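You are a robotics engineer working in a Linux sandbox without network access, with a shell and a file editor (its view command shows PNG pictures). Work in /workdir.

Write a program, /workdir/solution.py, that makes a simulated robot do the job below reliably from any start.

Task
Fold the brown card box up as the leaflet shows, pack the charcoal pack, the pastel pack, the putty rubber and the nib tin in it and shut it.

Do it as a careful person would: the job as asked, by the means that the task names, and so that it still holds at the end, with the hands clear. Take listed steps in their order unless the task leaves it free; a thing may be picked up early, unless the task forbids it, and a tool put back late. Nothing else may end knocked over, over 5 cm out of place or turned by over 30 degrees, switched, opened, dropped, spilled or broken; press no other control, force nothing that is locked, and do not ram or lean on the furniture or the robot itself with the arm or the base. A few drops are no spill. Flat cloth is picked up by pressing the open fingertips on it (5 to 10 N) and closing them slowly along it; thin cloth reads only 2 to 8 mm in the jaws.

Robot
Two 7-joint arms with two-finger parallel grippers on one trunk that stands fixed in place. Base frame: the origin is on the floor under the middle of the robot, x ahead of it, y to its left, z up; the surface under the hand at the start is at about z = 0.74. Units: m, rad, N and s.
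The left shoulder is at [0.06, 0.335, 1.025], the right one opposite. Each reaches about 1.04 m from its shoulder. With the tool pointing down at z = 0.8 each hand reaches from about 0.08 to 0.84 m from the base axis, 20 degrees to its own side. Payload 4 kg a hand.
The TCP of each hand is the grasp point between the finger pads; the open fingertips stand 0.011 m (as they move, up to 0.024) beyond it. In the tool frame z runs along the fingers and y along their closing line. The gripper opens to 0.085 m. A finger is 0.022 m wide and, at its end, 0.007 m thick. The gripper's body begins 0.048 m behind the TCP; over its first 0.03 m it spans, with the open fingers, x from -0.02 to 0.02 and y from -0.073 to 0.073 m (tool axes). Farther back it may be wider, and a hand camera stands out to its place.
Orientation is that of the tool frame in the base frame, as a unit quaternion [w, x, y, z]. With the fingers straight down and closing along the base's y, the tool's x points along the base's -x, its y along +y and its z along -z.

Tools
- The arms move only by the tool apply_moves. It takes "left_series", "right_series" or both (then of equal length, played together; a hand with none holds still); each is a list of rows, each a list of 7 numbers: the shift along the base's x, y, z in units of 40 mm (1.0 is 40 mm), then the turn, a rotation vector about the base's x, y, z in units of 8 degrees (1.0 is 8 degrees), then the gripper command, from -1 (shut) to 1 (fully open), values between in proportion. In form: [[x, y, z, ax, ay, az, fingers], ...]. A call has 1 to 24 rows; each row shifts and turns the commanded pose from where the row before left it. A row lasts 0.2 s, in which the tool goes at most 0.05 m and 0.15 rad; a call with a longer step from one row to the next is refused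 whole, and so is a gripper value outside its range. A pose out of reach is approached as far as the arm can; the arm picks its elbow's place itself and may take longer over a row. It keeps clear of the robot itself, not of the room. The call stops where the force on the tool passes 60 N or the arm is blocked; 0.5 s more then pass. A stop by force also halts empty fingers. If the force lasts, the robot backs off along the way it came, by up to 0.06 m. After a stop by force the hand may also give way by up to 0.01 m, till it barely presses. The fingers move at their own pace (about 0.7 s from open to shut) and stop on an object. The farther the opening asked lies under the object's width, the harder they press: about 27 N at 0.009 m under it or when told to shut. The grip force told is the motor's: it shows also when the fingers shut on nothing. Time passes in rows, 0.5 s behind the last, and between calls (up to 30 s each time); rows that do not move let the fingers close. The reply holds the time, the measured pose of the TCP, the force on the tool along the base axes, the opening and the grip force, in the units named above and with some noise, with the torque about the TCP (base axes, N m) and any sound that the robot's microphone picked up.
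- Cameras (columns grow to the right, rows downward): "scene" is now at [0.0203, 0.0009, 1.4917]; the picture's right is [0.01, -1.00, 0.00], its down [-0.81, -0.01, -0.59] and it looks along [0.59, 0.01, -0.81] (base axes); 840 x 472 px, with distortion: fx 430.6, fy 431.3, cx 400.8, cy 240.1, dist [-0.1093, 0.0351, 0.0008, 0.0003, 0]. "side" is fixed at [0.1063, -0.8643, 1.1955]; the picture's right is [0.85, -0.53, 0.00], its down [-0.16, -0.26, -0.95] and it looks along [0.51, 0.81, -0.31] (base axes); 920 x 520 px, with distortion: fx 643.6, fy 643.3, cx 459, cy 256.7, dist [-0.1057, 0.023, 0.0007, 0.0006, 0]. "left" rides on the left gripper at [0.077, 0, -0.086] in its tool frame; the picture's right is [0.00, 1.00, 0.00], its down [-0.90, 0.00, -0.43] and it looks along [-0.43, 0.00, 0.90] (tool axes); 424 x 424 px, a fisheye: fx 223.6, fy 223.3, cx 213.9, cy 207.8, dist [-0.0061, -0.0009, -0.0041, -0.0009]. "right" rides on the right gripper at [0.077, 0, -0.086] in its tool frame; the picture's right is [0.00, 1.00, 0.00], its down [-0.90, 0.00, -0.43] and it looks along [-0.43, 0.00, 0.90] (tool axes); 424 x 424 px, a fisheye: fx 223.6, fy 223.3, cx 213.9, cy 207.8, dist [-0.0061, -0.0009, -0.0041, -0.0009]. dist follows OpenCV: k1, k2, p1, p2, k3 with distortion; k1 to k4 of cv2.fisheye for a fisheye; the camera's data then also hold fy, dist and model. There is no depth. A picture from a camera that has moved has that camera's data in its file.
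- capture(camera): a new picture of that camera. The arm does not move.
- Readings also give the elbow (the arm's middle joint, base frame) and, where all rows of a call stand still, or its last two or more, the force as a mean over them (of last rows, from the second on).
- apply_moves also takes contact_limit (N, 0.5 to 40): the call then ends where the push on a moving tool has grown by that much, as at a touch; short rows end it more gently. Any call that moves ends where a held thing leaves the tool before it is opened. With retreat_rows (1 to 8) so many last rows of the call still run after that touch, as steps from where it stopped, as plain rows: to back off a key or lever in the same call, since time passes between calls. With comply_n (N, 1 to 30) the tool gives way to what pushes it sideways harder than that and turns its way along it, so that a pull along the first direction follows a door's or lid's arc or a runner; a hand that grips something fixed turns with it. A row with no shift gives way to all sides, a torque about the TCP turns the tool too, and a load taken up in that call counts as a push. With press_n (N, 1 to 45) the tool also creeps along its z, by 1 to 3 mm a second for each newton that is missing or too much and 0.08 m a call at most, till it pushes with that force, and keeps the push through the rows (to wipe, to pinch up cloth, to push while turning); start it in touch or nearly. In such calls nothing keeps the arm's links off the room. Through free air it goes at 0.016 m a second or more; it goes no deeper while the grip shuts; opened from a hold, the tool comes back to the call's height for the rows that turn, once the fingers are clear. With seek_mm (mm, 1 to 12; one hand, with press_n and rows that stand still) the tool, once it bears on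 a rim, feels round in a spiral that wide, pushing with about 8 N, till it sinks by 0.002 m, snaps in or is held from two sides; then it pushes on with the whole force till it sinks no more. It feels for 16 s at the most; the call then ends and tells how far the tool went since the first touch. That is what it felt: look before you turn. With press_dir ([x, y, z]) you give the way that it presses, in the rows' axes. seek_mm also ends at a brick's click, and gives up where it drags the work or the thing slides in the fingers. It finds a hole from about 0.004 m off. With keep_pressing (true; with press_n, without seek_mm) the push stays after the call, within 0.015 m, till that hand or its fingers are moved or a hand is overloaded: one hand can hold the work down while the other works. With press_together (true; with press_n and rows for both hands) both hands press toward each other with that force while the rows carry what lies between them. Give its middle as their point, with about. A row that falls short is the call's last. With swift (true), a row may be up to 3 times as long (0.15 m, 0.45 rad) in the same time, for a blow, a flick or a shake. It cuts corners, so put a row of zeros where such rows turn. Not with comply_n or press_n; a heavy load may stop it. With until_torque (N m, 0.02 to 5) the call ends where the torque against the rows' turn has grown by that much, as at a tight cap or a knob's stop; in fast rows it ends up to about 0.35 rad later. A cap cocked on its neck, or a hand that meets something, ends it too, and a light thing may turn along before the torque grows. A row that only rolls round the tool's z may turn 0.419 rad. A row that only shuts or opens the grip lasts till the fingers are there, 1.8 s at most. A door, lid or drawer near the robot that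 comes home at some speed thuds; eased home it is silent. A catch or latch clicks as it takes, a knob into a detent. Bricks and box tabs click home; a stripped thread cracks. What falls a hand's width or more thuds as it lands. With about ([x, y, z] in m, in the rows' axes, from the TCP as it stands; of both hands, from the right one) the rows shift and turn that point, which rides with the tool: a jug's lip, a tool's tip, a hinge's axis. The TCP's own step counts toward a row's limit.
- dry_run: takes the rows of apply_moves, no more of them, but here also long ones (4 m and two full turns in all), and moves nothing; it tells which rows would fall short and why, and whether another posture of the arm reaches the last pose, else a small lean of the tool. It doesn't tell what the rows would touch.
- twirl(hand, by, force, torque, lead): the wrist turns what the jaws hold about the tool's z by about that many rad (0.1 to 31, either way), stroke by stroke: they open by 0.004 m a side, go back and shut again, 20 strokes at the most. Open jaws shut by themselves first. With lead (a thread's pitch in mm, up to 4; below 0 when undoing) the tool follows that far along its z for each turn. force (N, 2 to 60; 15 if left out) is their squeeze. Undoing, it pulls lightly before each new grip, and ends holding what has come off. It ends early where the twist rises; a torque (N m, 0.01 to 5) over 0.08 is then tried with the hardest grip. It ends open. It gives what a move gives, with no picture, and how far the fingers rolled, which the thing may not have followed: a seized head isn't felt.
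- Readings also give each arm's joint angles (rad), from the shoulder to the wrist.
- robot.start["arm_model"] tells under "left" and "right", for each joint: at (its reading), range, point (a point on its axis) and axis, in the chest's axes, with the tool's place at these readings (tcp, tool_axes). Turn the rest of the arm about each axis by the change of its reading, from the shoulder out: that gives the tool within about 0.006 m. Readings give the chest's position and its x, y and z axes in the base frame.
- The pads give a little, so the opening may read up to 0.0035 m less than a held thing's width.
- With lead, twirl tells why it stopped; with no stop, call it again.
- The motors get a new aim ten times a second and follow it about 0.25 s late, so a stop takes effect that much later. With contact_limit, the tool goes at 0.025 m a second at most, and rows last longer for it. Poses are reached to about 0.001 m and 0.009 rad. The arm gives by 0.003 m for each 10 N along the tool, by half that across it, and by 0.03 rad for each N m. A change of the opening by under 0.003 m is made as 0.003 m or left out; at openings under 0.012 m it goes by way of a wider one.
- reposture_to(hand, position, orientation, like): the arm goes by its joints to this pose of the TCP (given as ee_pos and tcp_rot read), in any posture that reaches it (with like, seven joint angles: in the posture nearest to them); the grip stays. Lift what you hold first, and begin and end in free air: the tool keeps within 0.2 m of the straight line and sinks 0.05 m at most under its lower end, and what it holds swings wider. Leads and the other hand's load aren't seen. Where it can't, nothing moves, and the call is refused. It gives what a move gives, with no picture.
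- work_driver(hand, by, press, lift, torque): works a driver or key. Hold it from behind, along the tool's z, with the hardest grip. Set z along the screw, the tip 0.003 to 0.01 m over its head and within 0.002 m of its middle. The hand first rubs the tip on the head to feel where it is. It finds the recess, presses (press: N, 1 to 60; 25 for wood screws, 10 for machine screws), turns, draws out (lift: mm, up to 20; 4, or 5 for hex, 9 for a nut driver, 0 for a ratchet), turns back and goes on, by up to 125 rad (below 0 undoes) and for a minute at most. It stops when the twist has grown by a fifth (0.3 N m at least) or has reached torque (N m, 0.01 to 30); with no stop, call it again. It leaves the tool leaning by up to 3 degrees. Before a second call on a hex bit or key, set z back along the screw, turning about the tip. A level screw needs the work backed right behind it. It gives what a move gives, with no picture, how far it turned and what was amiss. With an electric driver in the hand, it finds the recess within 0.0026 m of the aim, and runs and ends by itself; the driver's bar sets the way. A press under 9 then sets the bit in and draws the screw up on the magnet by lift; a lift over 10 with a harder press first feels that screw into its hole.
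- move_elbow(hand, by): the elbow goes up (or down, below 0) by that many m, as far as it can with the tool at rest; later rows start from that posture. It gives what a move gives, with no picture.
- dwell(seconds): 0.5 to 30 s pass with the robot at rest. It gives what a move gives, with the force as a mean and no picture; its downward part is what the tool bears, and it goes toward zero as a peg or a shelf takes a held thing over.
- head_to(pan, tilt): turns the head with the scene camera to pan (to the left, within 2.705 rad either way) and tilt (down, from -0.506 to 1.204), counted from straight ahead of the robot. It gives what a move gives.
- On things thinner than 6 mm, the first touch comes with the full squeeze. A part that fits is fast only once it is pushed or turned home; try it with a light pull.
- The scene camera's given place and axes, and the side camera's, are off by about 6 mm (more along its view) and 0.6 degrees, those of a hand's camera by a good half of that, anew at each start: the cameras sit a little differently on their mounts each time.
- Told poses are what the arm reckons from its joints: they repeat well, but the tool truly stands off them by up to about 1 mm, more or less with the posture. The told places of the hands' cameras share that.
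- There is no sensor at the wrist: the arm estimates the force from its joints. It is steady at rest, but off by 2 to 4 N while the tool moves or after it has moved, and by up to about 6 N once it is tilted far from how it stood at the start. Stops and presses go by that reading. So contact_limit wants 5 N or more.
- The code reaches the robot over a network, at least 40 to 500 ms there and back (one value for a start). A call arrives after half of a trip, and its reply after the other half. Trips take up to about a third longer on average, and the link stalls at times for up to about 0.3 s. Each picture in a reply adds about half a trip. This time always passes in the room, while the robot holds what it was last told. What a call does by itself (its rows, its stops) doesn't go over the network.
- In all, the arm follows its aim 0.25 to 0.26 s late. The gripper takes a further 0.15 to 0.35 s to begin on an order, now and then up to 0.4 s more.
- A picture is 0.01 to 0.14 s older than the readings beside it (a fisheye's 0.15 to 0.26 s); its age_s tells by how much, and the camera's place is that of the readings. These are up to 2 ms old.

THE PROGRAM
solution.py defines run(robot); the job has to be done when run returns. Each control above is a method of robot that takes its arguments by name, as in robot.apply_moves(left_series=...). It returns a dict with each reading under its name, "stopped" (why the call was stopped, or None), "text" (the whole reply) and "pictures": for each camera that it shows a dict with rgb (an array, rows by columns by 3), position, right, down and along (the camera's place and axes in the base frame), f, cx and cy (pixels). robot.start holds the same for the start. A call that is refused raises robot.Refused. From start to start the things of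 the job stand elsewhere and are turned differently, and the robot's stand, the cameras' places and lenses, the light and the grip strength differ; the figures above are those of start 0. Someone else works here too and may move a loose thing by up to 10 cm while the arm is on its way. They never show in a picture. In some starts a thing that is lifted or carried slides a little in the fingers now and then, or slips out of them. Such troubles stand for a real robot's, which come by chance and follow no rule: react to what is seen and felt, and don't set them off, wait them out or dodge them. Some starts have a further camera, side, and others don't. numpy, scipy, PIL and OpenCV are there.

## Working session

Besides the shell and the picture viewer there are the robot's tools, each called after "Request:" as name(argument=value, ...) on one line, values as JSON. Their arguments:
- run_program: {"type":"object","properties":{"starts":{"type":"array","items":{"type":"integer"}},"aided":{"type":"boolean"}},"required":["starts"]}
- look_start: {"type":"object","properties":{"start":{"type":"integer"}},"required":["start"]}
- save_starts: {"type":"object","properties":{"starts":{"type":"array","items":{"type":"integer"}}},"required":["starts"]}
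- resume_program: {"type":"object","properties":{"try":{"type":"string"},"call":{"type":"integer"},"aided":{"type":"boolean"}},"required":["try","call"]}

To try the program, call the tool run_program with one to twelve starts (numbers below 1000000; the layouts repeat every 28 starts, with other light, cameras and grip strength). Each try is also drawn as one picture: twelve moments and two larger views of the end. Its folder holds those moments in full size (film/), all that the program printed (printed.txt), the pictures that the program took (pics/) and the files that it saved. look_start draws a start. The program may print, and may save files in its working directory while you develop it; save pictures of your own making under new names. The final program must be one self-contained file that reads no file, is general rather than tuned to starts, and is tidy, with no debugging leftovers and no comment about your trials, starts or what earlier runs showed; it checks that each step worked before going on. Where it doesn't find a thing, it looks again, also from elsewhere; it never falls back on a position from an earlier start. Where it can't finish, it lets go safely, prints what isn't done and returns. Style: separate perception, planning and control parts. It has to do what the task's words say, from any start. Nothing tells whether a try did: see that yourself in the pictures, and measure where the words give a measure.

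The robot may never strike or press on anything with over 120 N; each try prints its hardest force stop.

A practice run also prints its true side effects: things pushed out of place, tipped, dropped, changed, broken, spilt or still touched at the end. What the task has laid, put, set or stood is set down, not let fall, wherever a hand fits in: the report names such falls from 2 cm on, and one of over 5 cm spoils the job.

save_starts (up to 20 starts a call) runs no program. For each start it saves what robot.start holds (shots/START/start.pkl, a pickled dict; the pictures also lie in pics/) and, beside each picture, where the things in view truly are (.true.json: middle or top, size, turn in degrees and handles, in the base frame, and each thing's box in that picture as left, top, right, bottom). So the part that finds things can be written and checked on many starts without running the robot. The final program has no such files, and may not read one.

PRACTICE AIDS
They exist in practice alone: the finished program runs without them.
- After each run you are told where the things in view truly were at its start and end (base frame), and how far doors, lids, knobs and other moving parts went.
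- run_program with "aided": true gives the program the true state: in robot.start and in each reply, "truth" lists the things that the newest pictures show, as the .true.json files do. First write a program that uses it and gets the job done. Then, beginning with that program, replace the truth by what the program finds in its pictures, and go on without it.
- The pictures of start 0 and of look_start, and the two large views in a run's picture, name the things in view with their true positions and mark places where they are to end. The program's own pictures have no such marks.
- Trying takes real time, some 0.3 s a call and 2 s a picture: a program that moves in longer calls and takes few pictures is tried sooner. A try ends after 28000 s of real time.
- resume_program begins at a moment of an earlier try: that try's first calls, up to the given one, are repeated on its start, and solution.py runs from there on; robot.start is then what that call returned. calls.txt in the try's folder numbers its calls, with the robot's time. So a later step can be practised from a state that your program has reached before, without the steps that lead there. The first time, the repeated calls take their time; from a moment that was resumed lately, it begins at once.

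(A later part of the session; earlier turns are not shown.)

```bash
cd /workdir && cat src/3_planning.py
```

```text
# ---------------------------------------------------------------------------
# Planning: tool poses and the routines made of them
# ---------------------------------------------------------------------------

class Aim(NamedTuple):
    """A pose of the TCP with an opening of the jaws."""
    pos: np.ndarray
    rot: np.ndarray
    width: float

    def at(self, place):
        return Aim(place.to_table(self.pos), place.rotation() @ self.rot, self.width)

    def moved(self, shift):
        return self._replace(pos=self.pos + shift)


class Stroke(NamedTuple):
    """One move of a routine. With `fly`, the hand first comes over from its parking place."""
    ways: dict
    step: float = 12
    still: int = 0
    pause: float = 0
    press: float = 0
    limit: float = 15
    fly: bool = False


def finger_length(width):
    """How far the fingertips stand beyond the TCP; they swing on links as they open."""
    return 23.8 - 57.15 + np.sqrt(57.15 ** 2 - (width / 2 - 5) ** 2)


def aim(point, width, camera, lean=(0, 0), finger=(0, 0), corner=0):
    """The pose that puts the fingertips at a point.

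    The camera stands out toward `camera` and the wrist leans by the vector `lean`.
    With `finger`, the point is on the inner face of the finger on that side; with
    `corner`, it lies that far toward the camera.
    """
    along = turning((-lean[1], lean[0], 0)) @ -UP
    closing = unit(np.cross(along, np.r_[camera, 0]))
    rot = np.column_stack([np.cross(closing, along), closing, along])
    spot = (corner, np.sign(closing[:2] @ finger) * width / 2, finger_length(width))
    return Aim(np.asarray(point, float) - rot @ spot, rot, width)


def placed(routine, place):
    """A routine given in the box frame, brought into the table frame."""
    return [stroke._replace(ways={hand: [a.at(place) for a in aims]
                                  for hand, aims in stroke.ways.items()})
            for stroke in routine]


def aims_of(routine, hand):
    return [a for stroke in routine for a in stroke.ways.get(hand, [])]


def holding(hand, spot, toward, force, lean=30, width=60, camera_on_top=True):
    """Press the card onto the table and stay, leaning out of the other hand's way."""
    away = heading(toward)

    def at(z):
        return aim((*spot, z), width, -away if camera_on_top else away, away * lean)

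    return [Stroke({hand: [at(110)]}, fly=True),
            Stroke({hand: [at(12)]}, step=30),
            Stroke({hand: [at(12)]}, press=force)]


def creasing(hand, name, top, camera, along=0.0, tilt=25, start=0.0):
    """Bend a panel from `start` to `top` and wait there; it springs back about two fifths.

    A panel that lies flat is first lifted by the friction of a finger on its edge.
    """
    panel = PANELS[name]
    out = panel.outward
    across = np.array([-out[1], out[0]])
    length = ((panel.outline - panel.hinge) @ out).max()

    def at(reach, z, lean=7):
        spot = panel.hinge + across * along + out * reach
        return aim((*spot, z), 40, across * camera, out * lean, finger=out)

    def behind(angle):
        lean = np.interp(angle, (60, 120), (7, tilt))
        if angle < 85:
            return at(length * cos(angle) + 1.5 * sin(angle) - 5,
                      max(2, length * sin(angle) - 14), lean)
        return at(0.72 * length * cos(angle) - 1.5, 0.72 * length * sin(angle), lean)

    routine = [Stroke({hand: [at(length + 8, 110)]}, fly=True),
               Stroke({hand: [at(length + 8, 10)]}, step=30)]
    if start < 15:
        grip = length - 14
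        arc = [at(grip * cos(a), (length - 3) * sin(a) - 2) for a in range(8, 49, 8)]
        routine += [Stroke({hand: [at(length + 8, -2), at(grip, -2)]}, step=8, still=1, limit=35),
                    Stroke({hand: arc}, step=6, limit=30),
                    Stroke({hand: [at(length + 8, 25), at(length + 8, 2)]}, step=30)]
    clear = length * cos(0.55 * top) + 12
    back = [behind(a) for a in np.arange(top - 15, 0.55 * top, -15)]
    return routine + [
        Stroke({hand: [behind(a) for a in np.linspace(12, top, 16)]}, step=10, pause=8, limit=25),
        Stroke({hand: back + [at(clear, 28, 10), at(clear, 75, 10)]}, step=15)]


def ear_folding(side, ends):
    """Sweep the ears of a side inward, pinch each against its wall and set the wall upright."""
    sign = SIGN[side]

    def at(x, y, width, z=13, lean=(0, 0)):
        return aim((sign * x, y, z), width, (0, -1), lean, finger=(-sign, 0))

    routine = []
    for end in ends:
        def ear(x, beyond, width, z=13, outward=0):
            return at(x, end * (73.2 + beyond), width, z, (sign * outward, -8 * end))

        sweep = [ear(x, beyond, 0, 11, 18) for x, beyond in ((122, 35), (100, 35), (85, 33), (72, 25))]

        routine += [
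            Stroke({side: [ear(122, 35, 0, 85, 18)]}, step=40, fly=not routine),
            Stroke({side: sweep}, step=15, limit=11),
            Stroke({side: [ear(66, 20, 50)]}, still=3, limit=8),
            Stroke({side: [ear(62, 5, 50), ear(60, -15, 50), ear(62, -35, 50)]}, step=10),
            Stroke({side: [ear(71, -35, 22)]}, step=3, still=2, pause=8),
            Stroke({side: [ear(55, -35, 55)]}, step=6, still=1),
            Stroke({side: [ear(53, -18, 55), ear(53, 22, 55), ear(53, 22, 55, 85)]}, step=15)]
    return routine + [
        Stroke({side: [at(60, 0, 50, 70), at(60, 0, 50, 25), at(40, 0, 50, 25)]}, step=15, still=4),
        Stroke({side: [at(60, 0, 50, 25), at(60, 0, 50, 80)]}, step=15)]


def at_front(y, z, width, lean=0, finger=0, x=-45):
    """A pose of the right hand for the front wall, leaning out from the box by `lean`."""
    return aim((x, y, z), width, (-1, 0), (0, -lean), finger=(0, finger))


def front_curling():
    """Lift the end of the inner wall by friction, so that a finger fits under it."""
    def edge(out, z, lean=7):
        return at_front(-HALF_DEPTH - out, z, 60, lean, -1, x=0)

    arc = [edge(47 + 40 * cos(a), 47 * sin(a) - 2) for a in range(8, 73, 8)]
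    return [Stroke({"right": [edge(109, 110)]}, fly=True),
            Stroke({"right": [edge(109, 10)]}, step=30),
            Stroke({"right": [edge(109, -2), edge(87, -2)]}, step=8, still=1, limit=35),
            Stroke({"right": arc}, step=8, limit=30),
            Stroke({"right": [edge(90, 45, 10), edge(125, 40, 15)]}, step=30)]


def front_raising():
    """Run the shut fingers under the curled wall to raise it, then hook a finger behind it."""
    ramp = [at_front(-HALF_DEPTH - out, z, 0, lean) for out, z, lean in (
        (85, 8, 40), (76, 18, 38), (66, 38, 30), (49, 58, 15), (26, 70, 5), (0, 72, 5), (-18, 69, 8), (-28, 65, 10))]
    return [Stroke({"right": [at_front(-201, 40, 0, 30)]}, step=30, still=2),
            Stroke({"right": [at_front(-197, 6, 0, 40)]}, step=30),
            Stroke({"right": ramp}, step=10),
            Stroke({"right": [at_front(-47, 65, 46, 10, 1)]}, step=6, still=2),
            Stroke({"right": [at_front(-47, 63, 44, 30, 1)]}, step=8)]


def front_catching():
    """The same for a wall that has been rolled over before and has sprung back."""
    lift = [at_front(y, z, FULL_WIDTH, 48, -1) for y, z in ((-135, 14), (-103, 18), (-92, 27), (-78, 36))]
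    return [Stroke({"right": [lift[0].moved((0, -20, 70))]}, fly=True),
            Stroke({"right": lift[:1]}, step=20),
            Stroke({"right": lift[1:]}, step=8),
            Stroke({"right": [at_front(-78, 36, 42, 38, -1)]}, step=6, still=2)]


def front_rolling():
    """Roll the inner wall down over the ears; the left hand then leaves the floor for the wall's top."""
    roll = [at_front(y, z, width, lean, 1) for y, z, width, lean in (
        (-46, 52, 37, 20), (-45, 42, 35, 10), (-45, 31, 34, 0))]
    pinch = [at_front(y, z, width, 0, 1) for y, z, width in ((-49, 23, 28), (-55, 21, 21), (-61, 20, 15))]
    rise = aims_of(front_hold(), "left")[0].moved(UP * -20)
    return [Stroke({"right": roll}, step=5, still=1, limit=20),
            Stroke({"right": pinch}, step=2, still=2, limit=30),
            Stroke({"left": [rise, on_wall_top(90).moved((0, 70, 0)), on_wall_top(60)]}, step=25),
            Stroke({"left": [on_wall_top(44)]}, step=5, still=1, limit=40),
            Stroke({"right": [at_front(-70, 17, 6, 0, 1)]}, step=3, still=2, limit=30)]


def on_wall_top(z):
    return aim((58, -72, z), 0, (0, 1), (22, 8))


def tab_pressing(depth):
    """Press on the pinched wall, toward the slots, while the pinching fingers stroke it down."""
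    return [Stroke({"right": [at_front(-70, 12 - depth, 6, 0, 1)], "left": [on_wall_top(40 - depth)]},
                   step=2, still=3, limit=55)]


def front_leaving():
    return [Stroke({"right": [at_front(-73, 18, 24)]}, still=2, limit=20),
            Stroke({"right": [at_front(-73, 18, 70), at_front(-73, 90, 70)]}, step=25),
            Stroke({"left": [on_wall_top(90)]}, step=20)]


def tray_tipping():
    """Fold the back wall by standing the tray up on it, then let the tray spring back."""
    def at(angle, out=149, height=40):
        spot = (0, HALF_DEPTH - out * cos(angle) + height * sin(angle) - 6,
                CARD / 2 + out * sin(angle) + height * cos(angle))
        return aim(spot, 0, (-1, 0), (np.interp(angle, (0, 60), (10, 28)),
                                      np.interp(angle, (0, 60, 90), (-15, -8, -8))))

    return [Stroke({"right": [at(0, 170, 110)]}, fly=True),
            Stroke({"right": [at(0, 167, 38)]}, step=25),
            Stroke({"right": [at(0)]}, step=8),
            Stroke({"right": [at(a) for a in range(6, 91, 6)]}, step=20, pause=8),
            Stroke({"right": [at(a) for a in range(84, 35, -6)] + [at(36, 180)]}, step=20)]


def side_grip(side, camera):
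    """The left hand's pose astride a side wall, as a function of height and opening."""
    return lambda z, width: aim((SIGN[side] * HALF_WIDTH, 0, z), width, (0, camera))


def front_grip(tilt=0.0):
    """The same astride the front wall, with the tray tipped by `tilt`."""
    pivot = np.array([0, HALF_DEPTH, CARD / 2])
    tip = turning((-tilt, 0, 0))

    def grip(z, width):
        level = aim((0, -73.2, z), width, (1, 0), (-0.6 * tilt, 0))
        return Aim(pivot + tip @ (level.pos - pivot), tip @ level.rot, width)

    return grip


def pinching(grip):
    return [Stroke({"left": [grip(110, 50)]}, fly=True),
            Stroke({"left": [grip(22, 50)]}, step=20),
            Stroke({"left": [grip(22, 0)]}, still=3)]


def righting(tilt):
    """Take the tipped tray by its front wall and set it down; the lid rises."""
    arc = [front_grip(a)(22, 0) for a in np.linspace(tilt, 0, 12)]
    return pinching(front_grip(tilt)) + [Stroke({"left": arc}, step=15)]


def sliding(grip, path):
    """Slide the pinched box along a path of places that begins where it is, and let go."""
    own = [Place(*path[0].to_own((x, y, 0))[:2], yaw - path[0].yaw) for x, y, yaw in path]
    return ([Stroke({"left": [grip(23, 0).at(place) for place in own]}, step=15)]
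            + placed([Stroke({"left": [grip(22, 0)]}, still=1),
                      Stroke({"left": [grip(22, 32)]}, still=2),
                      Stroke({"left": [grip(90, 32)]}, step=25)], own[-1]))


def side_hold(side, force):
    """Hold the floor while the hand on that side works, with the lid pointing away from the robot."""
    return holding(OTHER[side], (-35 * SIGN[side], 0), 90 + 90 * SIGN[side], force)


def front_hold():
    return holding("left", (0, 35), 90, 36, lean=20, width=50, camera_on_top=False)


def back_hold():
    return holding("left", (0, 106), 90, 25, width=30, camera_on_top=False)


LID_CREASES = {"lid flap": 112, "left lid wing": 156, "right lid wing": 156}


def lid_creasing(name, top, start=0.0):
    """Crease the flap or a wing of the lid while that lies on the table."""
    if name == "lid flap":
        return holding("right", (10, 160), -45, 36, width=50) + creasing("left", name, top, 1, 10, 8, start)
    if name == "left lid wing":
        return holding("right", (30, 195), 0, 36) + creasing("left", name, top, 1, start=start)
    return holding("left", (-10, 195), 180, 36, lean=25) + creasing("right", name, top, -1, start=start)


def picking(good, place, foot):
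    """Close the fingers on a good that lies at this place with its foot at this height."""
    def at(z, width):
        return aim((0, 0, z), good.width, (-1, 0))._replace(width=width).at(place)

    return [Stroke({"right": [at(110, good.width + 20)]}, fly=True),
            Stroke({"right": [at(foot + 35, good.width + 20)]}, step=30),
            Stroke({"right": [at(foot + 7, good.width + 20)]}, step=10),
            Stroke({"right": [at(foot + 7, good.width - 6)]}, still=4),
            Stroke({"right": [at(75, good.width - 6)]}, step=25)]


def setting_down(good, grip):
    """Lower a good that is held with the opening `grip` onto its seat and let go."""
    def at(z, width):
        return aim((*good.seat, z), good.width, (-1, 0))._replace(width=width)

    return [Stroke({"right": [at(75, grip)]}, step=30),
            Stroke({"right": [at(25, grip)]}, step=20),
            Stroke({"right": [at(10, grip)]}, step=6, still=1),
            Stroke({"right": [at(10, good.width + 8)]}, still=2),
            Stroke({"right": [at(90, good.width + 8)]}, step=25)]


def shutting(back_wall):
    """Shut the lid, starting with the back wall at this angle.

    The right hand keeps the box from sliding while the left swings the lid over.
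    The left then spans the lid's hinge as a backstop and the right tucks the flap in.
    """
    def front(y, z, lean):
        return aim((0, y, z), 50, (0, 1), (0, -lean), corner=11)

    def rear(y, z, lean, width=0):
        return aim((0, y, z), width, (1, 0), (0, lean), finger=(0, -1))

    def raising(angle, out=9, lower=20):
        return rear(HALF_DEPTH + 190 * cos(angle) + out, 190 * sin(angle) - lower, 15)

    def lid_spot(angle, reach):
        return np.array([HALF_DEPTH - reach * sin(angle), WALL + CARD / 2 + reach * cos(angle)])

    def on_lid(angle, reach, lean, width=0, back=0):
        surface = lid_spot(angle, reach) + heading(angle) * CARD / 2
        return rear(*(surface + heading(-lean) * back), lean, width)

    def on_flap(angle, fold, off=0):
        outward = heading(angle + fold)
        spot = lid_spot(angle, LID) + heading(angle + fold + 90) * 21 + outward * (CARD / 2 + off)
        return front(*spot, 20)

    swing = [raising(a) for a in np.linspace(back_wall, 90, 8)]
    swing += [on_lid(a, reach, lean, back=6) for a, reach, lean in (
        (10, 120, 25), (20, 120, 25), (30, 115, 28), (40, 110, 28), (50, 100, 28), (58, 85, 28))]
    return [
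        Stroke({"right": [front(-105, 110, 38)]}, fly=True),
        Stroke({"right": [front(-92, 42, 38), front(-79, 42, 38)]}, step=20),
        Stroke({"left": [raising(back_wall, 45, -60)]}, fly=True),
        Stroke({"left": [raising(back_wall, 45)]}, step=25),
        Stroke({"left": swing[:11]}, step=20, limit=8),
        Stroke({"left": swing[11:12]}, limit=8),
        Stroke({"left": swing[12:]}, limit=8),
        Stroke({"left": [on_lid(58, 85, 20, back=3), on_lid(58, 85, 20, 68, back=3)]}, still=3),
        Stroke({"left": [on_lid(62, 68, 24, 68, back=2), on_lid(68, 52, 31, 68)]}, step=8, still=1),
        Stroke({"left": [on_lid(68, 52, 31, 57)]}, still=2),
        Stroke({"right": [front(-105, 50, 30), front(-105, 95, 20), on_flap(68, 55)]}, step=20),
        Stroke({"right": [on_flap(68, fold) for fold in (70, 85, 100, 112)] + [on_flap(68, 112, -5)]},
               step=8, still=1),
        Stroke({"right": [on_flap(73, 110, -5), on_flap(78, 108, -5)],
                "left": [on_lid(73, 52, 26, 56), on_lid(78, 52, 21, 56)]}, step=5, still=1, limit=20),
        Stroke({"right": [on_flap(78, 100, 15), front(-110, 90, 20)]}, step=8),
        Stroke({"left": [on_lid(84, 52, 16, 56)]}, step=5, limit=20),
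        Stroke({"left": [on_lid(84, 52, 16, 56).moved((0, 5, 30))]})]


def lid_pressing():
    """Press the lid down until it is level with the walls."""
    top = aim((0, -48, 110), 0, (-1, 0))
    return [Stroke({"right": [top]}, fly=True),
            Stroke({"right": [top.moved(UP * -40), top.moved(UP * -61)]}, step=6, still=2, limit=20),
            Stroke({"right": [top.moved(UP * -40)]}, step=8)]


# ---------------------------------------------------------------------------
# Planning: reach, clearance and where on the table to work
# ---------------------------------------------------------------------------

FULL_WIDTH = 85
SHOULDER = {"left": np.array([60.0, 335, 285]), "right": np.array([60.0, -335, 285])}
WRIST_BEHIND_TCP = 310
REACH = (270, 710)


class Kinematics:
    """One arm's joints, to choose postures that keep the elbow out and the joints free."""

    def __init__(self, start, hand):
        model = start["arm_model"][hand]
        chest = np.array(start["chest axes"]).T
        origin = np.array(start["chest position"]) * 1000 - TABLE
        self.outward = -SIGN[hand]
        self.zero = np.array(model["at"])
        self.low, self.high = np.array(model["range"]).T
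        self.points = np.array(model["point"]) @ chest.T * 1000 + origin
        self.axes = unit(np.array(model["axis"]) @ chest.T)
        self.tcp = chest @ model["tcp"] * 1000 + origin
        self.tool = Rotation.from_matrix(chest @ np.array(model["tool_axes"]).T).as_matrix()

    def forward(self, joints):
        """The TCP's position and rotation, and the elbow's position."""
        turns = Rotation.from_rotvec(self.axes * (joints - self.zero)[:, None]).as_matrix()
        rot, shift, links = np.eye(3), np.zeros(3), []
        for turn, point in zip(turns, self.points):
            links.append(rot @ point + shift)
            shift = shift + rot @ (point - turn @ point)
            rot = rot @ turn
        return rot @ self.tcp + shift, rot @ self.tool, links[3]

    def solve(self, target, seed):
        def misfit(joints):
            pos, rot, elbow = self.forward(joints)
            room = np.minimum(joints - self.low, self.high - joints)
            return np.r_[(pos - target.pos) * 0.03, (rot - target.rot).ravel() * 6,
                         (elbow[1] * self.outward - 470) * 0.001, np.maximum(0.45 - room, 0)]

        result = least_squares(misfit, seed, bounds=(self.low + 0.02, self.high - 0.02),
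                               max_nfev=25, ftol=1e-3)
        return result.x, result.cost

    def posture(self, aims):
        """The joints at the first aim from which all are best followed, and the worst misfit."""
        picks = np.unique(np.linspace(0, len(aims) - 1, 7).astype(int))
        options = []
        for roll in (2.1, 0.0, -2.1):
            first, worst = self.solve(aims[0], np.array([-0.4, 0.8, -1.1, 1.5, 0.7, 1.3, roll]))
            if any(abs(first[6] - other[6]) < 0.5 for other, _ in options):
                continue
            joints = first
            for index in picks[1:]:
                joints, cost = self.solve(aims[index], joints)
                worst = max(worst, cost)
            options.append((first, worst))
        return min(options, key=lambda option: option[1])


def hand_balls(aims):
    """Balls (x, y, z, radius) that cover the hand and wrist at each of the aims."""
    balls = []
    for pos, rot, width in aims:
        tip = finger_length(width)
        local = [(0, sign * (width / 2 + out), tip - back, radius) for sign in (-1, 1)
                 for out, back, radius in ((0, 9, 10), (4, 28, 12), (14, 50, 19))]
        local += [(0, 42, -65, 27), (0, -42, -65, 27), (0, 0, -95, 42), (77, 0, -90, 28),
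                  (42, 0, -160, 42), (0, 0, -150, 45), (0, 0, -230, 48), (0, 0, -WRIST_BEHIND_TCP, 60)]
        local = np.array(local, float)
        balls.append(np.column_stack([local[:, :3] @ rot.T + pos, local[:, 3]]))
    return np.array(balls)


def finger_balls(tool):
    return hand_balls([tool])[0, :6]


def arm_balls(hand, tool, elbow):
    """The same for a whole arm."""
    balls = hand_balls([tool])[0]
    joints = (balls[-1], np.r_[elbow, 70], np.r_[SHOULDER[hand], 75])
    return np.vstack([balls, np.linspace(*joints[:2], 7), np.linspace(*joints[1:], 7)])


def gap_between(first, second):
    first, second = first.reshape(-1, 1, 4), second.reshape(1, -1, 4)
    return (np.linalg.norm(first[..., :3] - second[..., :3], axis=2) - first[..., 3] - second[..., 3]).min()


class Work:
    """The room that a routine on the box takes, to be judged at any place on the table."""

    def __init__(self, box, routine):
        self.rim = box.rim_points()
        self.floor = box.faces()["floor"]
        self.balls = {hand: hand_balls(aims_of(routine, hand)) for hand in HANDS
                      if aims_of(routine, hand)}

    def margin(self, site, place):
        """The least room to spare in reach, toward the robot and on the table."""
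        margins = [site.clearance(place.to_table(self.rim)).min(),
                   place.to_table(self.floor)[:, 0].min() - site.front + 20]
        for hand, balls in self.balls.items():
            centres, radii = place.to_table(balls[..., :3]), balls[..., 3]
            wrists = centres[:, -1]
            reach = np.linalg.norm(wrists - SHOULDER[hand], axis=1)
            margins += [reach.min() - REACH[0], REACH[1] - reach.max(),
                        np.linalg.norm(wrists[:, :2], axis=1).min() - 150,
                        np.linalg.norm(wrists[:, :2] - SHOULDER[OTHER[hand]][:2], axis=1).min() - 170,
                        (site.clearance(centres - UP * radii[..., None]) - radii).min() + 10]
        return min(margins)


def viewing(hand, spot, camera):
    """The pose that brings the hand's camera over a spot, as far as reach and the leaflet allow."""
    tip = np.minimum(spot[:2] - 77 * heading(camera), (520, 400)) - SHOULDER[hand][:2]
    tip *= min(1, 620 / np.linalg.norm(tip))
    return aim((*(SHOULDER[hand][:2] + tip), 200), FULL_WIDTH, heading(camera))


def best_place(site, box, routine, usual, turns=(0,)):
    """The place near the usual one that leaves the routine the most room."""
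    work = Work(box, routine)
    places = [Place(usual.x + dx, usual.y + dy, usual.yaw + turn) for turn in turns
              for dx in range(-60, 91, 10) for dy in range(-90, 71, 10)]

    def merit(place):
        detour = np.hypot(place.x - usual.x, place.y - usual.y) + 2 * abs(place.yaw - usual.yaw)
        return min(work.margin(site, place), 25) - 0.06 * detour

    return max(places, key=merit)


def slide_path(site, box, goal):
    """Places from where the box is to the goal, on a way that keeps clear of other things."""
    start = np.array(box.place)
    goal = np.r_[goal[:2], start[2] + wrap(goal.yaw - start[2])]
    rim = box.rim_points()

    def path(shift, share):
        via = np.r_[(start[:2] + goal[:2]) / 2 + shift, start[2] + share * (goal[2] - start[2])]
        return [Place(*row) for row in np.vstack([np.linspace(start, via, 7), np.linspace(via, goal, 7)[1:]])]

    def cost(places):
        crowding = sum(max(0, 25 - site.clearance(place.to_table(rim)).min()) ** 2 for place in places)
        overhang = sum(max(0, site.front + 80 - place.x) ** 2 for place in places)
        return crowding + overhang + np.linalg.norm(np.diff(places, axis=0), axis=1).sum()

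    return min((path((dx, dy), share) for dx in (0, -40, 40) for dy in (0, 40, 80, 120, -40)
                for share in (0.5, 0.1, 0.9)), key=cost)


def side_stances(site, box, sides):
    """Ways to crease one of these sides where the box lies, roomiest first.

    Each is (side, working hand, holding routine, options for `creasing`).
    """
    stances = []
    for side in sides:
        sign = SIGN[side]
        for hand in HANDS:
            for camera in (-1, 1):
                for along in (0, -35, 35):
                    work = creasing(hand, f"{side} side", 150, camera, along)
                    worker = hand_balls(aims_of(work, hand)[::3])
                    for swing in (0, -35, 35, -70, 70):
                        hold = holding(OTHER[hand], (-sign * (35 + abs(swing) / 4), sign * along),
                                       90 + 90 * sign + swing, 32)
                        holder = hand_balls(aims_of(hold, OTHER[hand])[-1:])
                        apart = box.place.to_table(worker[:, -1, :3])[:, 1] \
                            - box.place.to_table(holder[0, -1, :3])[1]
                        margin = min(Work(box, hold + work).margin(site, box.place) + 10, 40,
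                                     gap_between(worker, holder) + 25, (-SIGN[hand] * apart).min() - 60)
                        merit = margin - 0.1 * abs(swing) - 0.1 * abs(along)
                        stances.append((merit, (side, hand, hold, dict(camera=camera, along=along))))
    return [stance for _, stance in sorted(stances, key=lambda entry: -entry[0])]
```

```bash
cd /workdir && cat src/4_control.py
```

```text
# ---------------------------------------------------------------------------
# Control
# ---------------------------------------------------------------------------

PARKING = {"left": np.array([400.0, 410, 250]), "right": np.array([390.0, -340, 250])}


class Arms:
    """Plays routines on the two arms and keeps track of their commanded poses."""

    def __init__(self, robot):
        self.robot = robot
        self.reading = dict(robot.start)
        self.kinematics = {hand: Kinematics(robot.start, hand) for hand in HANDS}
        self.rest = {hand: self.kinematics[hand].posture([Aim(PARKING[hand], turning((0, 180, 0)), 0)])[0]
                     for hand in HANDS}
        self.aim = {hand: self.measured(hand) for hand in HANDS}
        self.parked = set()
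        self.pressing = set()
        self.heard = ""

    def measured(self, hand):
        rot = Rotation.from_quat(np.roll(self.reading[f"{hand}_tcp_rot"], -1)).as_matrix()
        return Aim(np.array(self.reading[f"{hand}_ee_pos"]) * 1000 - TABLE, rot,
                   min(self.reading[f"{hand}_width"] * 1000, FULL_WIDTH))

    def force(self, hand):
        return np.array(self.reading[f"{hand}_contact_force"])

    def call(self, control, **arguments):
        try:
            reply = getattr(self.robot, control)(**arguments)
        except self.robot.Refused as refusal:
            raise Trouble(f"{control} was refused: {refusal}") from refusal
        self.reading.update(reply)
        self.heard += str(reply.get("heard") or "")
        return reply

    def resync(self, hand):
        self.aim[hand] = self.measured(hand)._replace(width=self.aim[hand].width)

    def rows_toward(self, targets, step):
        """Rows that take the hands to their targets together."""
        legs = {}
        for hand, target in targets.items():
            now = self.aim[hand]
            legs[hand] = (target.pos - now.pos, Rotation.from_matrix(target.rot @ now.rot.T).as_rotvec(),
                          target.width - now.width)
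        count = max(max(np.linalg.norm(shift) / step, np.linalg.norm(turn) / min(0.13, 0.005 * step + 0.02),
                        abs(opening) / 10) for shift, turn, opening in legs.values())
        count = max(1, int(np.ceil(count - 1e-6)))
        return {hand: [[*(shift / count / 40), *(np.degrees(turn) / count / 8),
                        (self.aim[hand].width + opening * row / count) / FULL_WIDTH * 2 - 1]
                       for row in range(1, count + 1)]
                for hand, (shift, turn, opening) in legs.items()}

    def move(self, ways, step=45, still=0, **options):
        """Take the hands through their aims; a grip that ends by itself only interrupts this."""
        rows, waypoint = {hand: [] for hand in ways}, []
        for index, targets in enumerate(zip(*ways.values())):
            for hand, leg in self.rows_toward(dict(zip(ways, targets)), step).items():
                rows[hand] += leg
            waypoint += [index] * len(leg)
            self.aim.update(zip(ways, targets))
        for hand in ways:
            rows[hand] += [[0] * 6 + rows[hand][-1][6:]] * still
        waypoint += waypoint[-1:] * still
        self.parked -= set(ways)
        self.pressing -= set(ways)
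        for first in range(0, len(waypoint), 24):
            series = {f"{hand}_series": np.array(rows[hand][first:first + 24], float).round(6).tolist()
                      for hand in ways}
            stopped = self.call("apply_moves", **series, **options)["stopped"]
            if not stopped:
                continue
            for hand in ways:
                self.resync(hand)
            if "held thing" not in stopped or options:
                raise Trouble(stopped)
            row = int("".join(filter(str.isdigit, stopped.split("row")[1].split()[0])))
            done = waypoint[min(first + row, len(waypoint)) - 1]
            return self.move({hand: aims[done:] for hand, aims in ways.items()}, step, still)

    def press(self, hand, force):
        self.move({hand: [self.aim[hand]]}, still=4, press_n=force, press_dir=[0, 0, -1],
                  keep_pressing=True, comply_n=2)
        self.resync(hand)
        self.pressing.add(hand)
        if self.force(hand)[2] < force / 2:
            raise Trouble(f"the {hand} hand found nothing to press on")

    def parking_aim(self, hand, roll, width):
        joints = np.r_[self.rest[hand][:6], roll]
        return Aim(PARKING[hand], self.kinematics[hand].forward(joints)[1], width), joints

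    def overhead(self, hand, target):
        """The target raised to the parking height, or as high as the arm reaches there."""
        wrist = target.pos - target.rot[:, 2] * WRIST_BEHIND_TCP - SHOULDER[hand]
        room = np.sqrt(max((REACH[1] - 15) ** 2 - wrist[:2] @ wrist[:2], 0)) - wrist[2]
        return target.moved(UP * max(0, min(room, PARKING[hand][2] - 30 - target.pos[2])))

    def park(self, *hands):
        """Take the hands straight up and then out of the way."""
        for hand in hands:
            if hand not in self.parked:
                roll = self.reading[f"{hand}_joint angles"][6]
                parking, _ = self.parking_aim(hand, np.clip(roll, -2.6, 2.6), self.aim[hand].width)
                self.move({hand: [self.overhead(hand, self.aim[hand]), parking]})
                self.parked.add(hand)

    def fly(self, hand, aims):
        """Go by the parking place to the first aim, in a posture that suits all of them."""
        self.park(hand)
        posture, _ = self.kinematics[hand].posture(aims)
        parking, joints = self.parking_aim(hand, posture[6], self.aim[hand].width)
        self.call("reposture_to", hand=hand, position=((parking.pos + TABLE) / 1000).tolist(),
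                  orientation=np.roll(Rotation.from_matrix(parking.rot).as_quat(), 1).tolist(),
                  like=joints.tolist())
        self.aim[hand] = parking
        self.move({hand: [self.overhead(hand, aims[0]), aims[0]]}, still=1)

    def check(self, hand, limit):
        """The hand must have arrived, without being pushed harder than the limit."""
        force = np.linalg.norm(self.force(hand))
        miss = np.linalg.norm(self.measured(hand).pos - self.aim[hand].pos)
        if force > limit or miss > 6 + force:
            self.resync(hand)
            raise Trouble(f"the {hand} hand is {miss:.0f} mm off its aim and feels {force:.0f} N")

    def play(self, stroke, later=()):
        """Play a stroke given in the table frame; a flight picks a posture that suits the later ones."""
        hand = next(iter(stroke.ways))
        if stroke.press:
            return self.press(hand, stroke.press)
        if stroke.fly:
            self.fly(hand, aims_of([stroke, *later], hand))
        else:
            self.move(stroke.ways, stroke.step, stroke.still)
        for hand in stroke.ways:
            self.check(hand, stroke.limit)
        if stroke.pause:
            self.call("dwell", seconds=stroke.pause)

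    def balls(self, camera):
        """Balls that cover what this camera may see of the robot."""
        balls = [finger_balls(self.measured(hand)) if hand == camera else
                 arm_balls(hand, self.measured(hand), np.array(self.reading[f"{hand}_elbow"]) * 1000 - TABLE)
                 for hand in HANDS]
        return np.vstack(balls) + (0, 0, 0, 5)

    def let_go(self):
        """Open what is pinched and park, the pressing hand last."""
        for hand in sorted(HANDS, key=lambda hand: hand in self.pressing):
            if hand not in self.parked:
                width = self.measured(hand).width
                if width > self.aim[hand].width + 1.5:
                    self.move({hand: [self.aim[hand]._replace(width=min(width + 50, FULL_WIDTH))]}, still=2)
                self.park(hand)




class Eyes:
    """Takes the pictures and keeps the cameras' corrections."""

    def __init__(self, arms):
        self.arms = arms
        self.mounts = {camera: np.zeros(6) for camera in ("scene", *HANDS)}
        self.greys = {}

    def picture(self, camera):
        shot = self.arms.call("capture", camera=camera)["pictures"][camera]
        picture = Picture(camera, shot, self.arms.balls(camera), self.mounts[camera])
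        if camera not in self.greys:
            self.greys[camera] = table_colour(picture)
        picture.balance(self.greys[camera])
        return picture

    def view(self, hand, spot, camera=180):
        """A picture from a hand camera above the spot."""
        self.arms.park(OTHER[hand])
        self.arms.fly(hand, [viewing(hand, spot, camera)])
        picture = self.picture(hand)
        self.arms.park(hand)
        return picture

    def overview(self):
        self.arms.park(*HANDS)
        return self.picture("scene")

    def survey(self):
        """Find the flat blank, and calibrate all cameras on it."""
        self.arms.park(*HANDS)
        self.arms.call("head_to", pan=0.15, tilt=0.95)
        for _ in range(3):
            first = self.overview()
            box = search_box(first, Box(Place(500, 200, 0), FLAT))
            middle = box.place.to_table((0, 50, 0))
            pictures = [first] + [self.view(hand, middle, camera) for hand in HANDS
                                  for camera in (180, 90 * SIGN[hand], 0)]
            pictures.append(self.overview())
            box, match = fit_box(pictures, box, calibrate=True, reaches=(14, 10, 6, 4, 3, 2, 2))
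            if match > 0.6:
                self.mounts = {picture.camera: picture.mount for picture in pictures}
                return box, Site(pictures[-1], box)
        raise Trouble("the flat box was not found")

    def look(self, box, hinges):
        """Find the box anew with the hands out of the way, and measure these hinges."""
        scene = self.overview()
        faces = box.faces()
        spot = box.place.to_table(np.mean([faces[PANELS[name].parent].mean(0) for name in hinges or ["back wall"]], 0))
        pictures = [scene, self.view("left", spot)]
        box, match = fit_box(pictures, box, hinges)
        return box, Site(scene, box)

    def glance(self, hand, box):
        """Where the box is now, seen from a hand that hovers over it."""
        return fit_box([self.picture("scene"), self.picture(hand)], box)[0]

    def find(self, name, box):
        raise Trouble("no")
```

```bash
cd /workdir && cat src/5_job.py src/dev.py
```

```text
# ---------------------------------------------------------------------------
# The job
# ---------------------------------------------------------------------------

ATTEMPTS = 4


class Job:
    """The leaflet's steps in their order; each is checked, and repeated until it holds."""

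    def __init__(self, robot):
        self.arms = Arms(robot)
        self.eyes = Eyes(self.arms)
        self.box = self.site = None

    def look(self, *hinges):
        self.box, self.site = self.eyes.look(self.box, hinges)

    def angle(self, hinge):
        return self.box.angles[hinge]

    def work(self, routine):
        """Play a routine on the box; each hand checks the box's place before it goes down."""
        for index in range(len(routine)):
            stroke, *later = placed(routine[index:], self.box.place)
            self.arms.play(stroke, later)
            if stroke.fly:
                planned, self.box = self.box, self.eyes.glance(next(iter(stroke.ways)), self.box)
                if apart(planned.place, self.box.place) > 15:
                    raise Trouble("the box has moved")

    def achieve(self, goal, done, action, *hinges):
        for _ in range(ATTEMPTS):
            if done():
                return
            try:
                action()
            except Trouble as trouble:
                print(f"Trying to {goal}: {trouble}.")
            self.arms.let_go()
            self.look(*hinges)
        if not done():
            raise Trouble(f"could not {goal}")

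    def slide(self, grip, goal, first=None):
        routine = (first or pinching(grip)) + sliding(grip, slide_path(self.site, self.box, goal))
        self.work(routine)
        self.box = self.box._replace(place=goal)

    def make_room(self, grips, routine, usual, turns):
        """Slide the box to where the routine has room."""
        goal = best_place(self.site, self.box, routine, usual, turns)

        def slide():
            path = slide_path(self.site, self.box, goal)
            self.slide(min(grips, key=lambda grip: self.arms.kinematics["left"].posture(
                [grip(22, 0).at(place) for place in path])[1]), goal)

        self.achieve("slide the box", lambda: apart(self.box.place, goal) < 12, slide)

    def raise_side(self, side, hand, hold, options):
        name = f"{side} side"

        def crease():
            self.work(hold + creasing(hand, name, 150, start=self.angle(name), **options))
            self.box = self.box.folded({name: 85})

        self.achieve(f"raise the {name}", lambda: self.angle(name) > 75, crease, name)

    def raise_sides(self):
        first, *stance = side_stances(self.site, self.box, HANDS)[0]
        self.raise_side(first, *stance)
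        routine = [stroke for side in HANDS for stroke in
                   side_hold(side, 32) + creasing(side, f"{side} side", 150, -SIGN[side]) + ear_folding(side, (1, -1))]
        self.make_room([side_grip(first, camera) for camera in (-1, 1)], routine,
                       Place(455, 205, -90), (0, -10, 10, 20))
        second = OTHER[first]
        self.raise_side(second, second, side_hold(second, 32), dict(camera=-SIGN[second]))

    def fold_ears(self):
        for side in HANDS:
            ears = {1: f"{side} back ear", -1: f"{side} front ear"}

            def open_ends():
                return [end for end, name in ears.items() if self.angle(name) < 84]

            def fold():
                self.work(side_hold(side, 15) + ear_folding(side, open_ends()))
                self.box = self.box.folded(dict.fromkeys(ears.values(), 93))

            self.achieve(f"fold the {side} ears in", lambda: not open_ends(), fold, f"{side} side", *ears.values())

    def lock_front(self):
        routine = front_hold() + front_curling() + front_raising() + front_rolling()
        self.make_room([side_grip(side, camera) for side in HANDS for camera in (-1, 1)], routine,
                       Place(420, 250, -10), (0, 10, 20, -15, -30))

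        def fold():
            sprung = self.angle("inner wall") > 50 and self.angle("front wall") > 30
            self.work(front_hold() + front_catching() + front_rolling() if sprung else routine)
            self.box = self.box.folded({"front wall": 90, "wall top": 84, "inner wall": 96})
            self.arms.heard = ""
            for depth in (0, 2, 4, 6, 8):
                if self.arms.heard.count("click") < 2 and self.arms.force("left")[2] < 48:
                    self.work(tab_pressing(depth))
            self.work(front_leaving())

        self.achieve("lock the front wall", lambda: self.angle("front wall") > 82, fold, "front wall", "inner wall")

    def fold_back_wall(self):
        tipping = back_hold() + tray_tipping()
        creases = [stroke for name, top in LID_CREASES.items() for stroke in lid_creasing(name, top)]
        self.make_room([front_grip()], tipping + creases, Place(400, 210, -90), (0, -10, 10, 20))

        def tip():
            self.work(tipping)
            self.box = self.box.folded({"back wall": 48})._replace(tipped=True)

        self.achieve("fold the back wall", lambda: self.angle("back wall") > 25, tip, "back wall")

    def fold_lid_flaps(self):
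        for name, least in (("lid flap", 55), ("left lid wing", 87), ("right lid wing", 87)):
            def crease():
                self.work(lid_creasing(name, LID_CREASES[name], self.angle(name)))
                self.box = self.box.folded({name: 0.59 * LID_CREASES[name]})

            self.achieve(f"fold the {name} in", lambda: self.angle(name) > least, crease, name)

    def right_tray(self):
        upright = self.box._replace(tipped=False)
        routine = shutting(self.angle("back wall")) + lid_pressing()
        goal = best_place(self.site, upright, routine, Place(410, 180, 0), (0, -10, 10))

        def set_upright():
            path = slide_path(self.site, upright._replace(place=self.box.place), goal)
            self.work(righting(self.angle("back wall")) + sliding(front_grip(), path))
            self.box = upright._replace(place=goal)

        self.achieve("set the tray upright", lambda: not self.box.tipped, set_upright, "back wall")

    def pack(self):
        for name, good in GOODS.items():
            place, foot = self.eyes.find(name, self.box)
            routine = picking(good, place, foot) + placed(setting_down(good, good.width - 6), self.box.place)
            for index, stroke in enumerate(routine):
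                self.arms.play(stroke, routine[index + 1:])
                if index in (0, 6):
                    self.eyes.picture("right")
            self.arms.let_go()
        self.look("back wall")

    def shut(self):
        def close():
            self.work(shutting(self.angle("back wall")))
            self.box = self.box.folded({"back wall": 90, "lid": 84, "lid flap": 92})
            self.arms.park(*HANDS)
            self.work(lid_pressing())
            self.box = self.box.folded({"lid": 90})

        self.achieve("shut the lid", lambda: self.angle("lid") > 86, close, "back wall", "lid")

    def steps(self):
        return [self.raise_sides, self.fold_ears, self.lock_front, self.fold_back_wall,
                self.fold_lid_flaps, self.right_tray, self.pack, self.shut]

    def do(self):
        self.box, self.site = self.eyes.survey()
        for step in self.steps():
            step()


def run(robot):
    job = Job(robot)
    try:
        job.do()
    except Trouble as trouble:
        print(f"Not done: {trouble}.")
    job.arms.let_go()
# ---- practice overlay -------------------------------------------------------
import pickle, time
np.set_printoptions(suppress=True, precision=1, linewidth=200)
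DEV = dict(truth=True, first=None, last=None, verbose=True)
TH, FRESH, LOG, SHOWN = {}, set(), [], {}
PRE = "brown card box "


def log(*a):
    LOG.append(" ".join(str(x) for x in a))


def short(n):
    return "LID" if n == "lid" else "".join(w[0] for w in n.split()).upper()


def true_box(prior=None):
    angles = dict(prior.angles if prior else FLAT)
    for n in angles:
        if PRE + n in TH:
            angles[n] = TH[PRE + n]["now"]
    b = TH["brown card box"]
    tipped = b["centre"][2] > 0.750 and angles["back wall"] > 5
    names = ["lid", "lid flap", "back wall"] + ([] if tipped else ["left side", "right side", "front wall"])
    box = Box(Place(0, 0, 0), angles, tipped)
    fr = box.frames()
    own = [fr[PANELS[n].parent] @ np.r_[PANELS[n].hinge, 1.4, 1] for n in names if PRE + n in FRESH]
    tab = [TH[PRE + n]["pivot"] for n in names if PRE + n in FRESH]
    own.append(fr["floor"] @ np.r_[0, 0, 1.4, 1]); tab.append(b["centre"])
    own, tab = np.array(own)[:, :2], np.array(tab)[:, :2] * 1000
    if len(own) < 3:
        return box._replace(place=prior.place if prior else Place(*tab[-1], b["yaw"]))
    p, q = (own - own.mean(0)) @ (1, 1j), (tab - tab.mean(0)) @ (1, 1j)
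    turn = np.sum(q * p.conj()); turn /= abs(turn)
    o = tab.mean(0) @ (1, 1j) - turn * (own.mean(0) @ (1, 1j))
    return box._replace(place=Place(o.real, o.imag, np.degrees(np.angle(turn))))


def changes():
    out = []
    for n in FLAT:
        if PRE + n in FRESH and abs(TH[PRE + n]["now"] - SHOWN.get(n, 0)) > 1.5:
            SHOWN[n] = TH[PRE + n]["now"]
            out.append(f"{short(n)}={SHOWN[n]:.0f}")
    return " ".join(out)


_call, _play = Arms.call, Arms.play
COUNT = [0]


def call(self, control, **a):
    r = _call(self, control, **a)
    COUNT[0] += 1
    if r.get("truth"):
        TH.update({t["name"]: t for t in r["truth"]})
        FRESH.clear(); FRESH.update(t["name"] for t in r["truth"])
    if r.get("stopped") or r.get("heard"):
        log("   !", COUNT[0], r.get("stopped") or "", r.get("heard") or "")
    return r


def play(self, stroke, later=()):
    try:
        _play(self, stroke, later)
    finally:
        pl = JOB[0].box.place
        log("  ", COUNT[0], "fly" if stroke.fly else "press" if stroke.press else "", *[
            f"{h[0]} {pl.to_own(m.pos + m.rot[:, 2] * finger_length(m.width))} w{m.width:.0f} F{self.force(h) @ pl.rotation()}"
            for h in HANDS if h in stroke.ways or np.linalg.norm(self.force(h)) > 6 and h not in self.pressing for m in [self.measured(h)]], changes(),
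            np.array(self.reading[next(iter(stroke.ways)) + "_joint angles"]) if stroke.fly else "")


Arms.call, Arms.play = call, play
_Eyes, JOB = Eyes, []


class Eyes(_Eyes):
    taken = []
    records = []

    def picture(self, camera):
        p = super().picture(camera)
        self.taken.append(dict(camera=camera, call=COUNT[0], balls=p.robot_balls, mount=p.mount, grey=self.greys[camera],
                               shot={**p.shot, "rgb": cv2.imencode(".png", p.shot["rgb"])[1]},
                               truth=true_box(JOB[0].box)[:] if TH else None, things={n: TH[n] for n in (*GOODS, "goods board") if n in TH}))
        if TH:
            self.taken[-1]["truth"] = (tuple(self.taken[-1]["truth"][0]), *self.taken[-1]["truth"][1:])
        return p

    def note(self, kind, prior, got, **more):
        self.records.append(dict(kind=kind, pictures=list(self.taken), prior=prior and (tuple(prior.place), prior.angles, prior.tipped), **more))
        shots = [t["truth"] for t in self.taken if t["camera"] == "scene"]
        self.taken.clear()
        if got is None:
            return None
        if not TH:
            log(kind, COUNT[0], np.array(got.place), {short(n): round(got.angles[n]) for n in more.get("hinges", ())})
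            return got
        t = Box(Place(*shots[-1][0]), *shots[-1][1:])
        log(kind, COUNT[0], np.array(t.place), "tipped" * t.tipped, "err", np.array(got.place) - t.place,
            {short(n): (round(t.angles[n]), round(got.angles[n])) for n in more.get("hinges", ())}, changes())
        return t if DEV["truth"] else got

    def survey(self):
        box, site = super().survey()
        log("mounts", *self.mounts.values())
        return self.note("survey", None, box), site

    def look(self, box, hinges):
        got, site = super().look(box, hinges)
        got = self.note("look", box, got, hinges=hinges)
        if DEV["truth"]:
            site = Site(self.scene, got)
        return got, site

    def overview(self):
        self.scene = super().overview()
        return self.scene

    def glance(self, hand, box):
        return self.note("glance", box, super().glance(hand, box))

    def find(self, name, box):
        self.note("carry", box, None)
        self.overview()
        t = TH[name]
        place = Place(t["centre"][0] * 1000, t["centre"][1] * 1000, wrap(t["yaw"], 180))
        self.view("right", np.array(place))
        self.note("find", box, None, name=name)
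        return place, t["foot_top_z"][0] * 1000 - 740


_achieve = Job.achieve


def achieve(self, goal, *a):
    log("==", goal, COUNT[0])
    return _achieve(self, goal, *a)


Job.achieve = achieve


def run(robot):
    TH.update({t["name"]: t for t in robot.start.get("truth") or []}); FRESH.update(TH)
    job = Job(robot); JOB.append(job)
    t0 = time.time()
    try:
        if DEV["first"]:
            state = pickle.loads(bytes.fromhex(DEV["state"]))
            job.eyes.mounts, job.eyes.greys = state["mounts"], state["greys"]
            job.box = Box(Place(*state["box"][0]), *state["box"][1:])
            for h in HANDS:
                job.arms.aim[h] = job.arms.aim[h]._replace(width=state["widths"][h])
            job.look()
        else:
            job.box, job.site = job.eyes.survey()
        names = [s.__name__ for s in job.steps()]
        for step in job.steps()[names.index(DEV["first"] or names[0]):names.index(DEV["last"] or names[-1]) + 1]:
            log("#", step.__name__, COUNT[0])
            pickle.dump(dict(call=COUNT[0], mounts=job.eyes.mounts, greys=job.eyes.greys, box=(tuple(job.box.place), *job.box[1:]),
                             widths={h: job.arms.aim[h].width for h in HANDS}), open(f"state_{step.__name__}.pkl", "wb"))
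            step()
        print("DONE", COUNT[0], round(time.time() - t0))
    except Trouble as trouble:
        print(f"Not done: {trouble}.")
    finally:
        try:
            job.arms.let_go()
        finally:
            open("log.txt", "w").write("\n".join(LOG) + "\n")
            pickle.dump(Eyes.records, open("records.pkl", "wb"))
```

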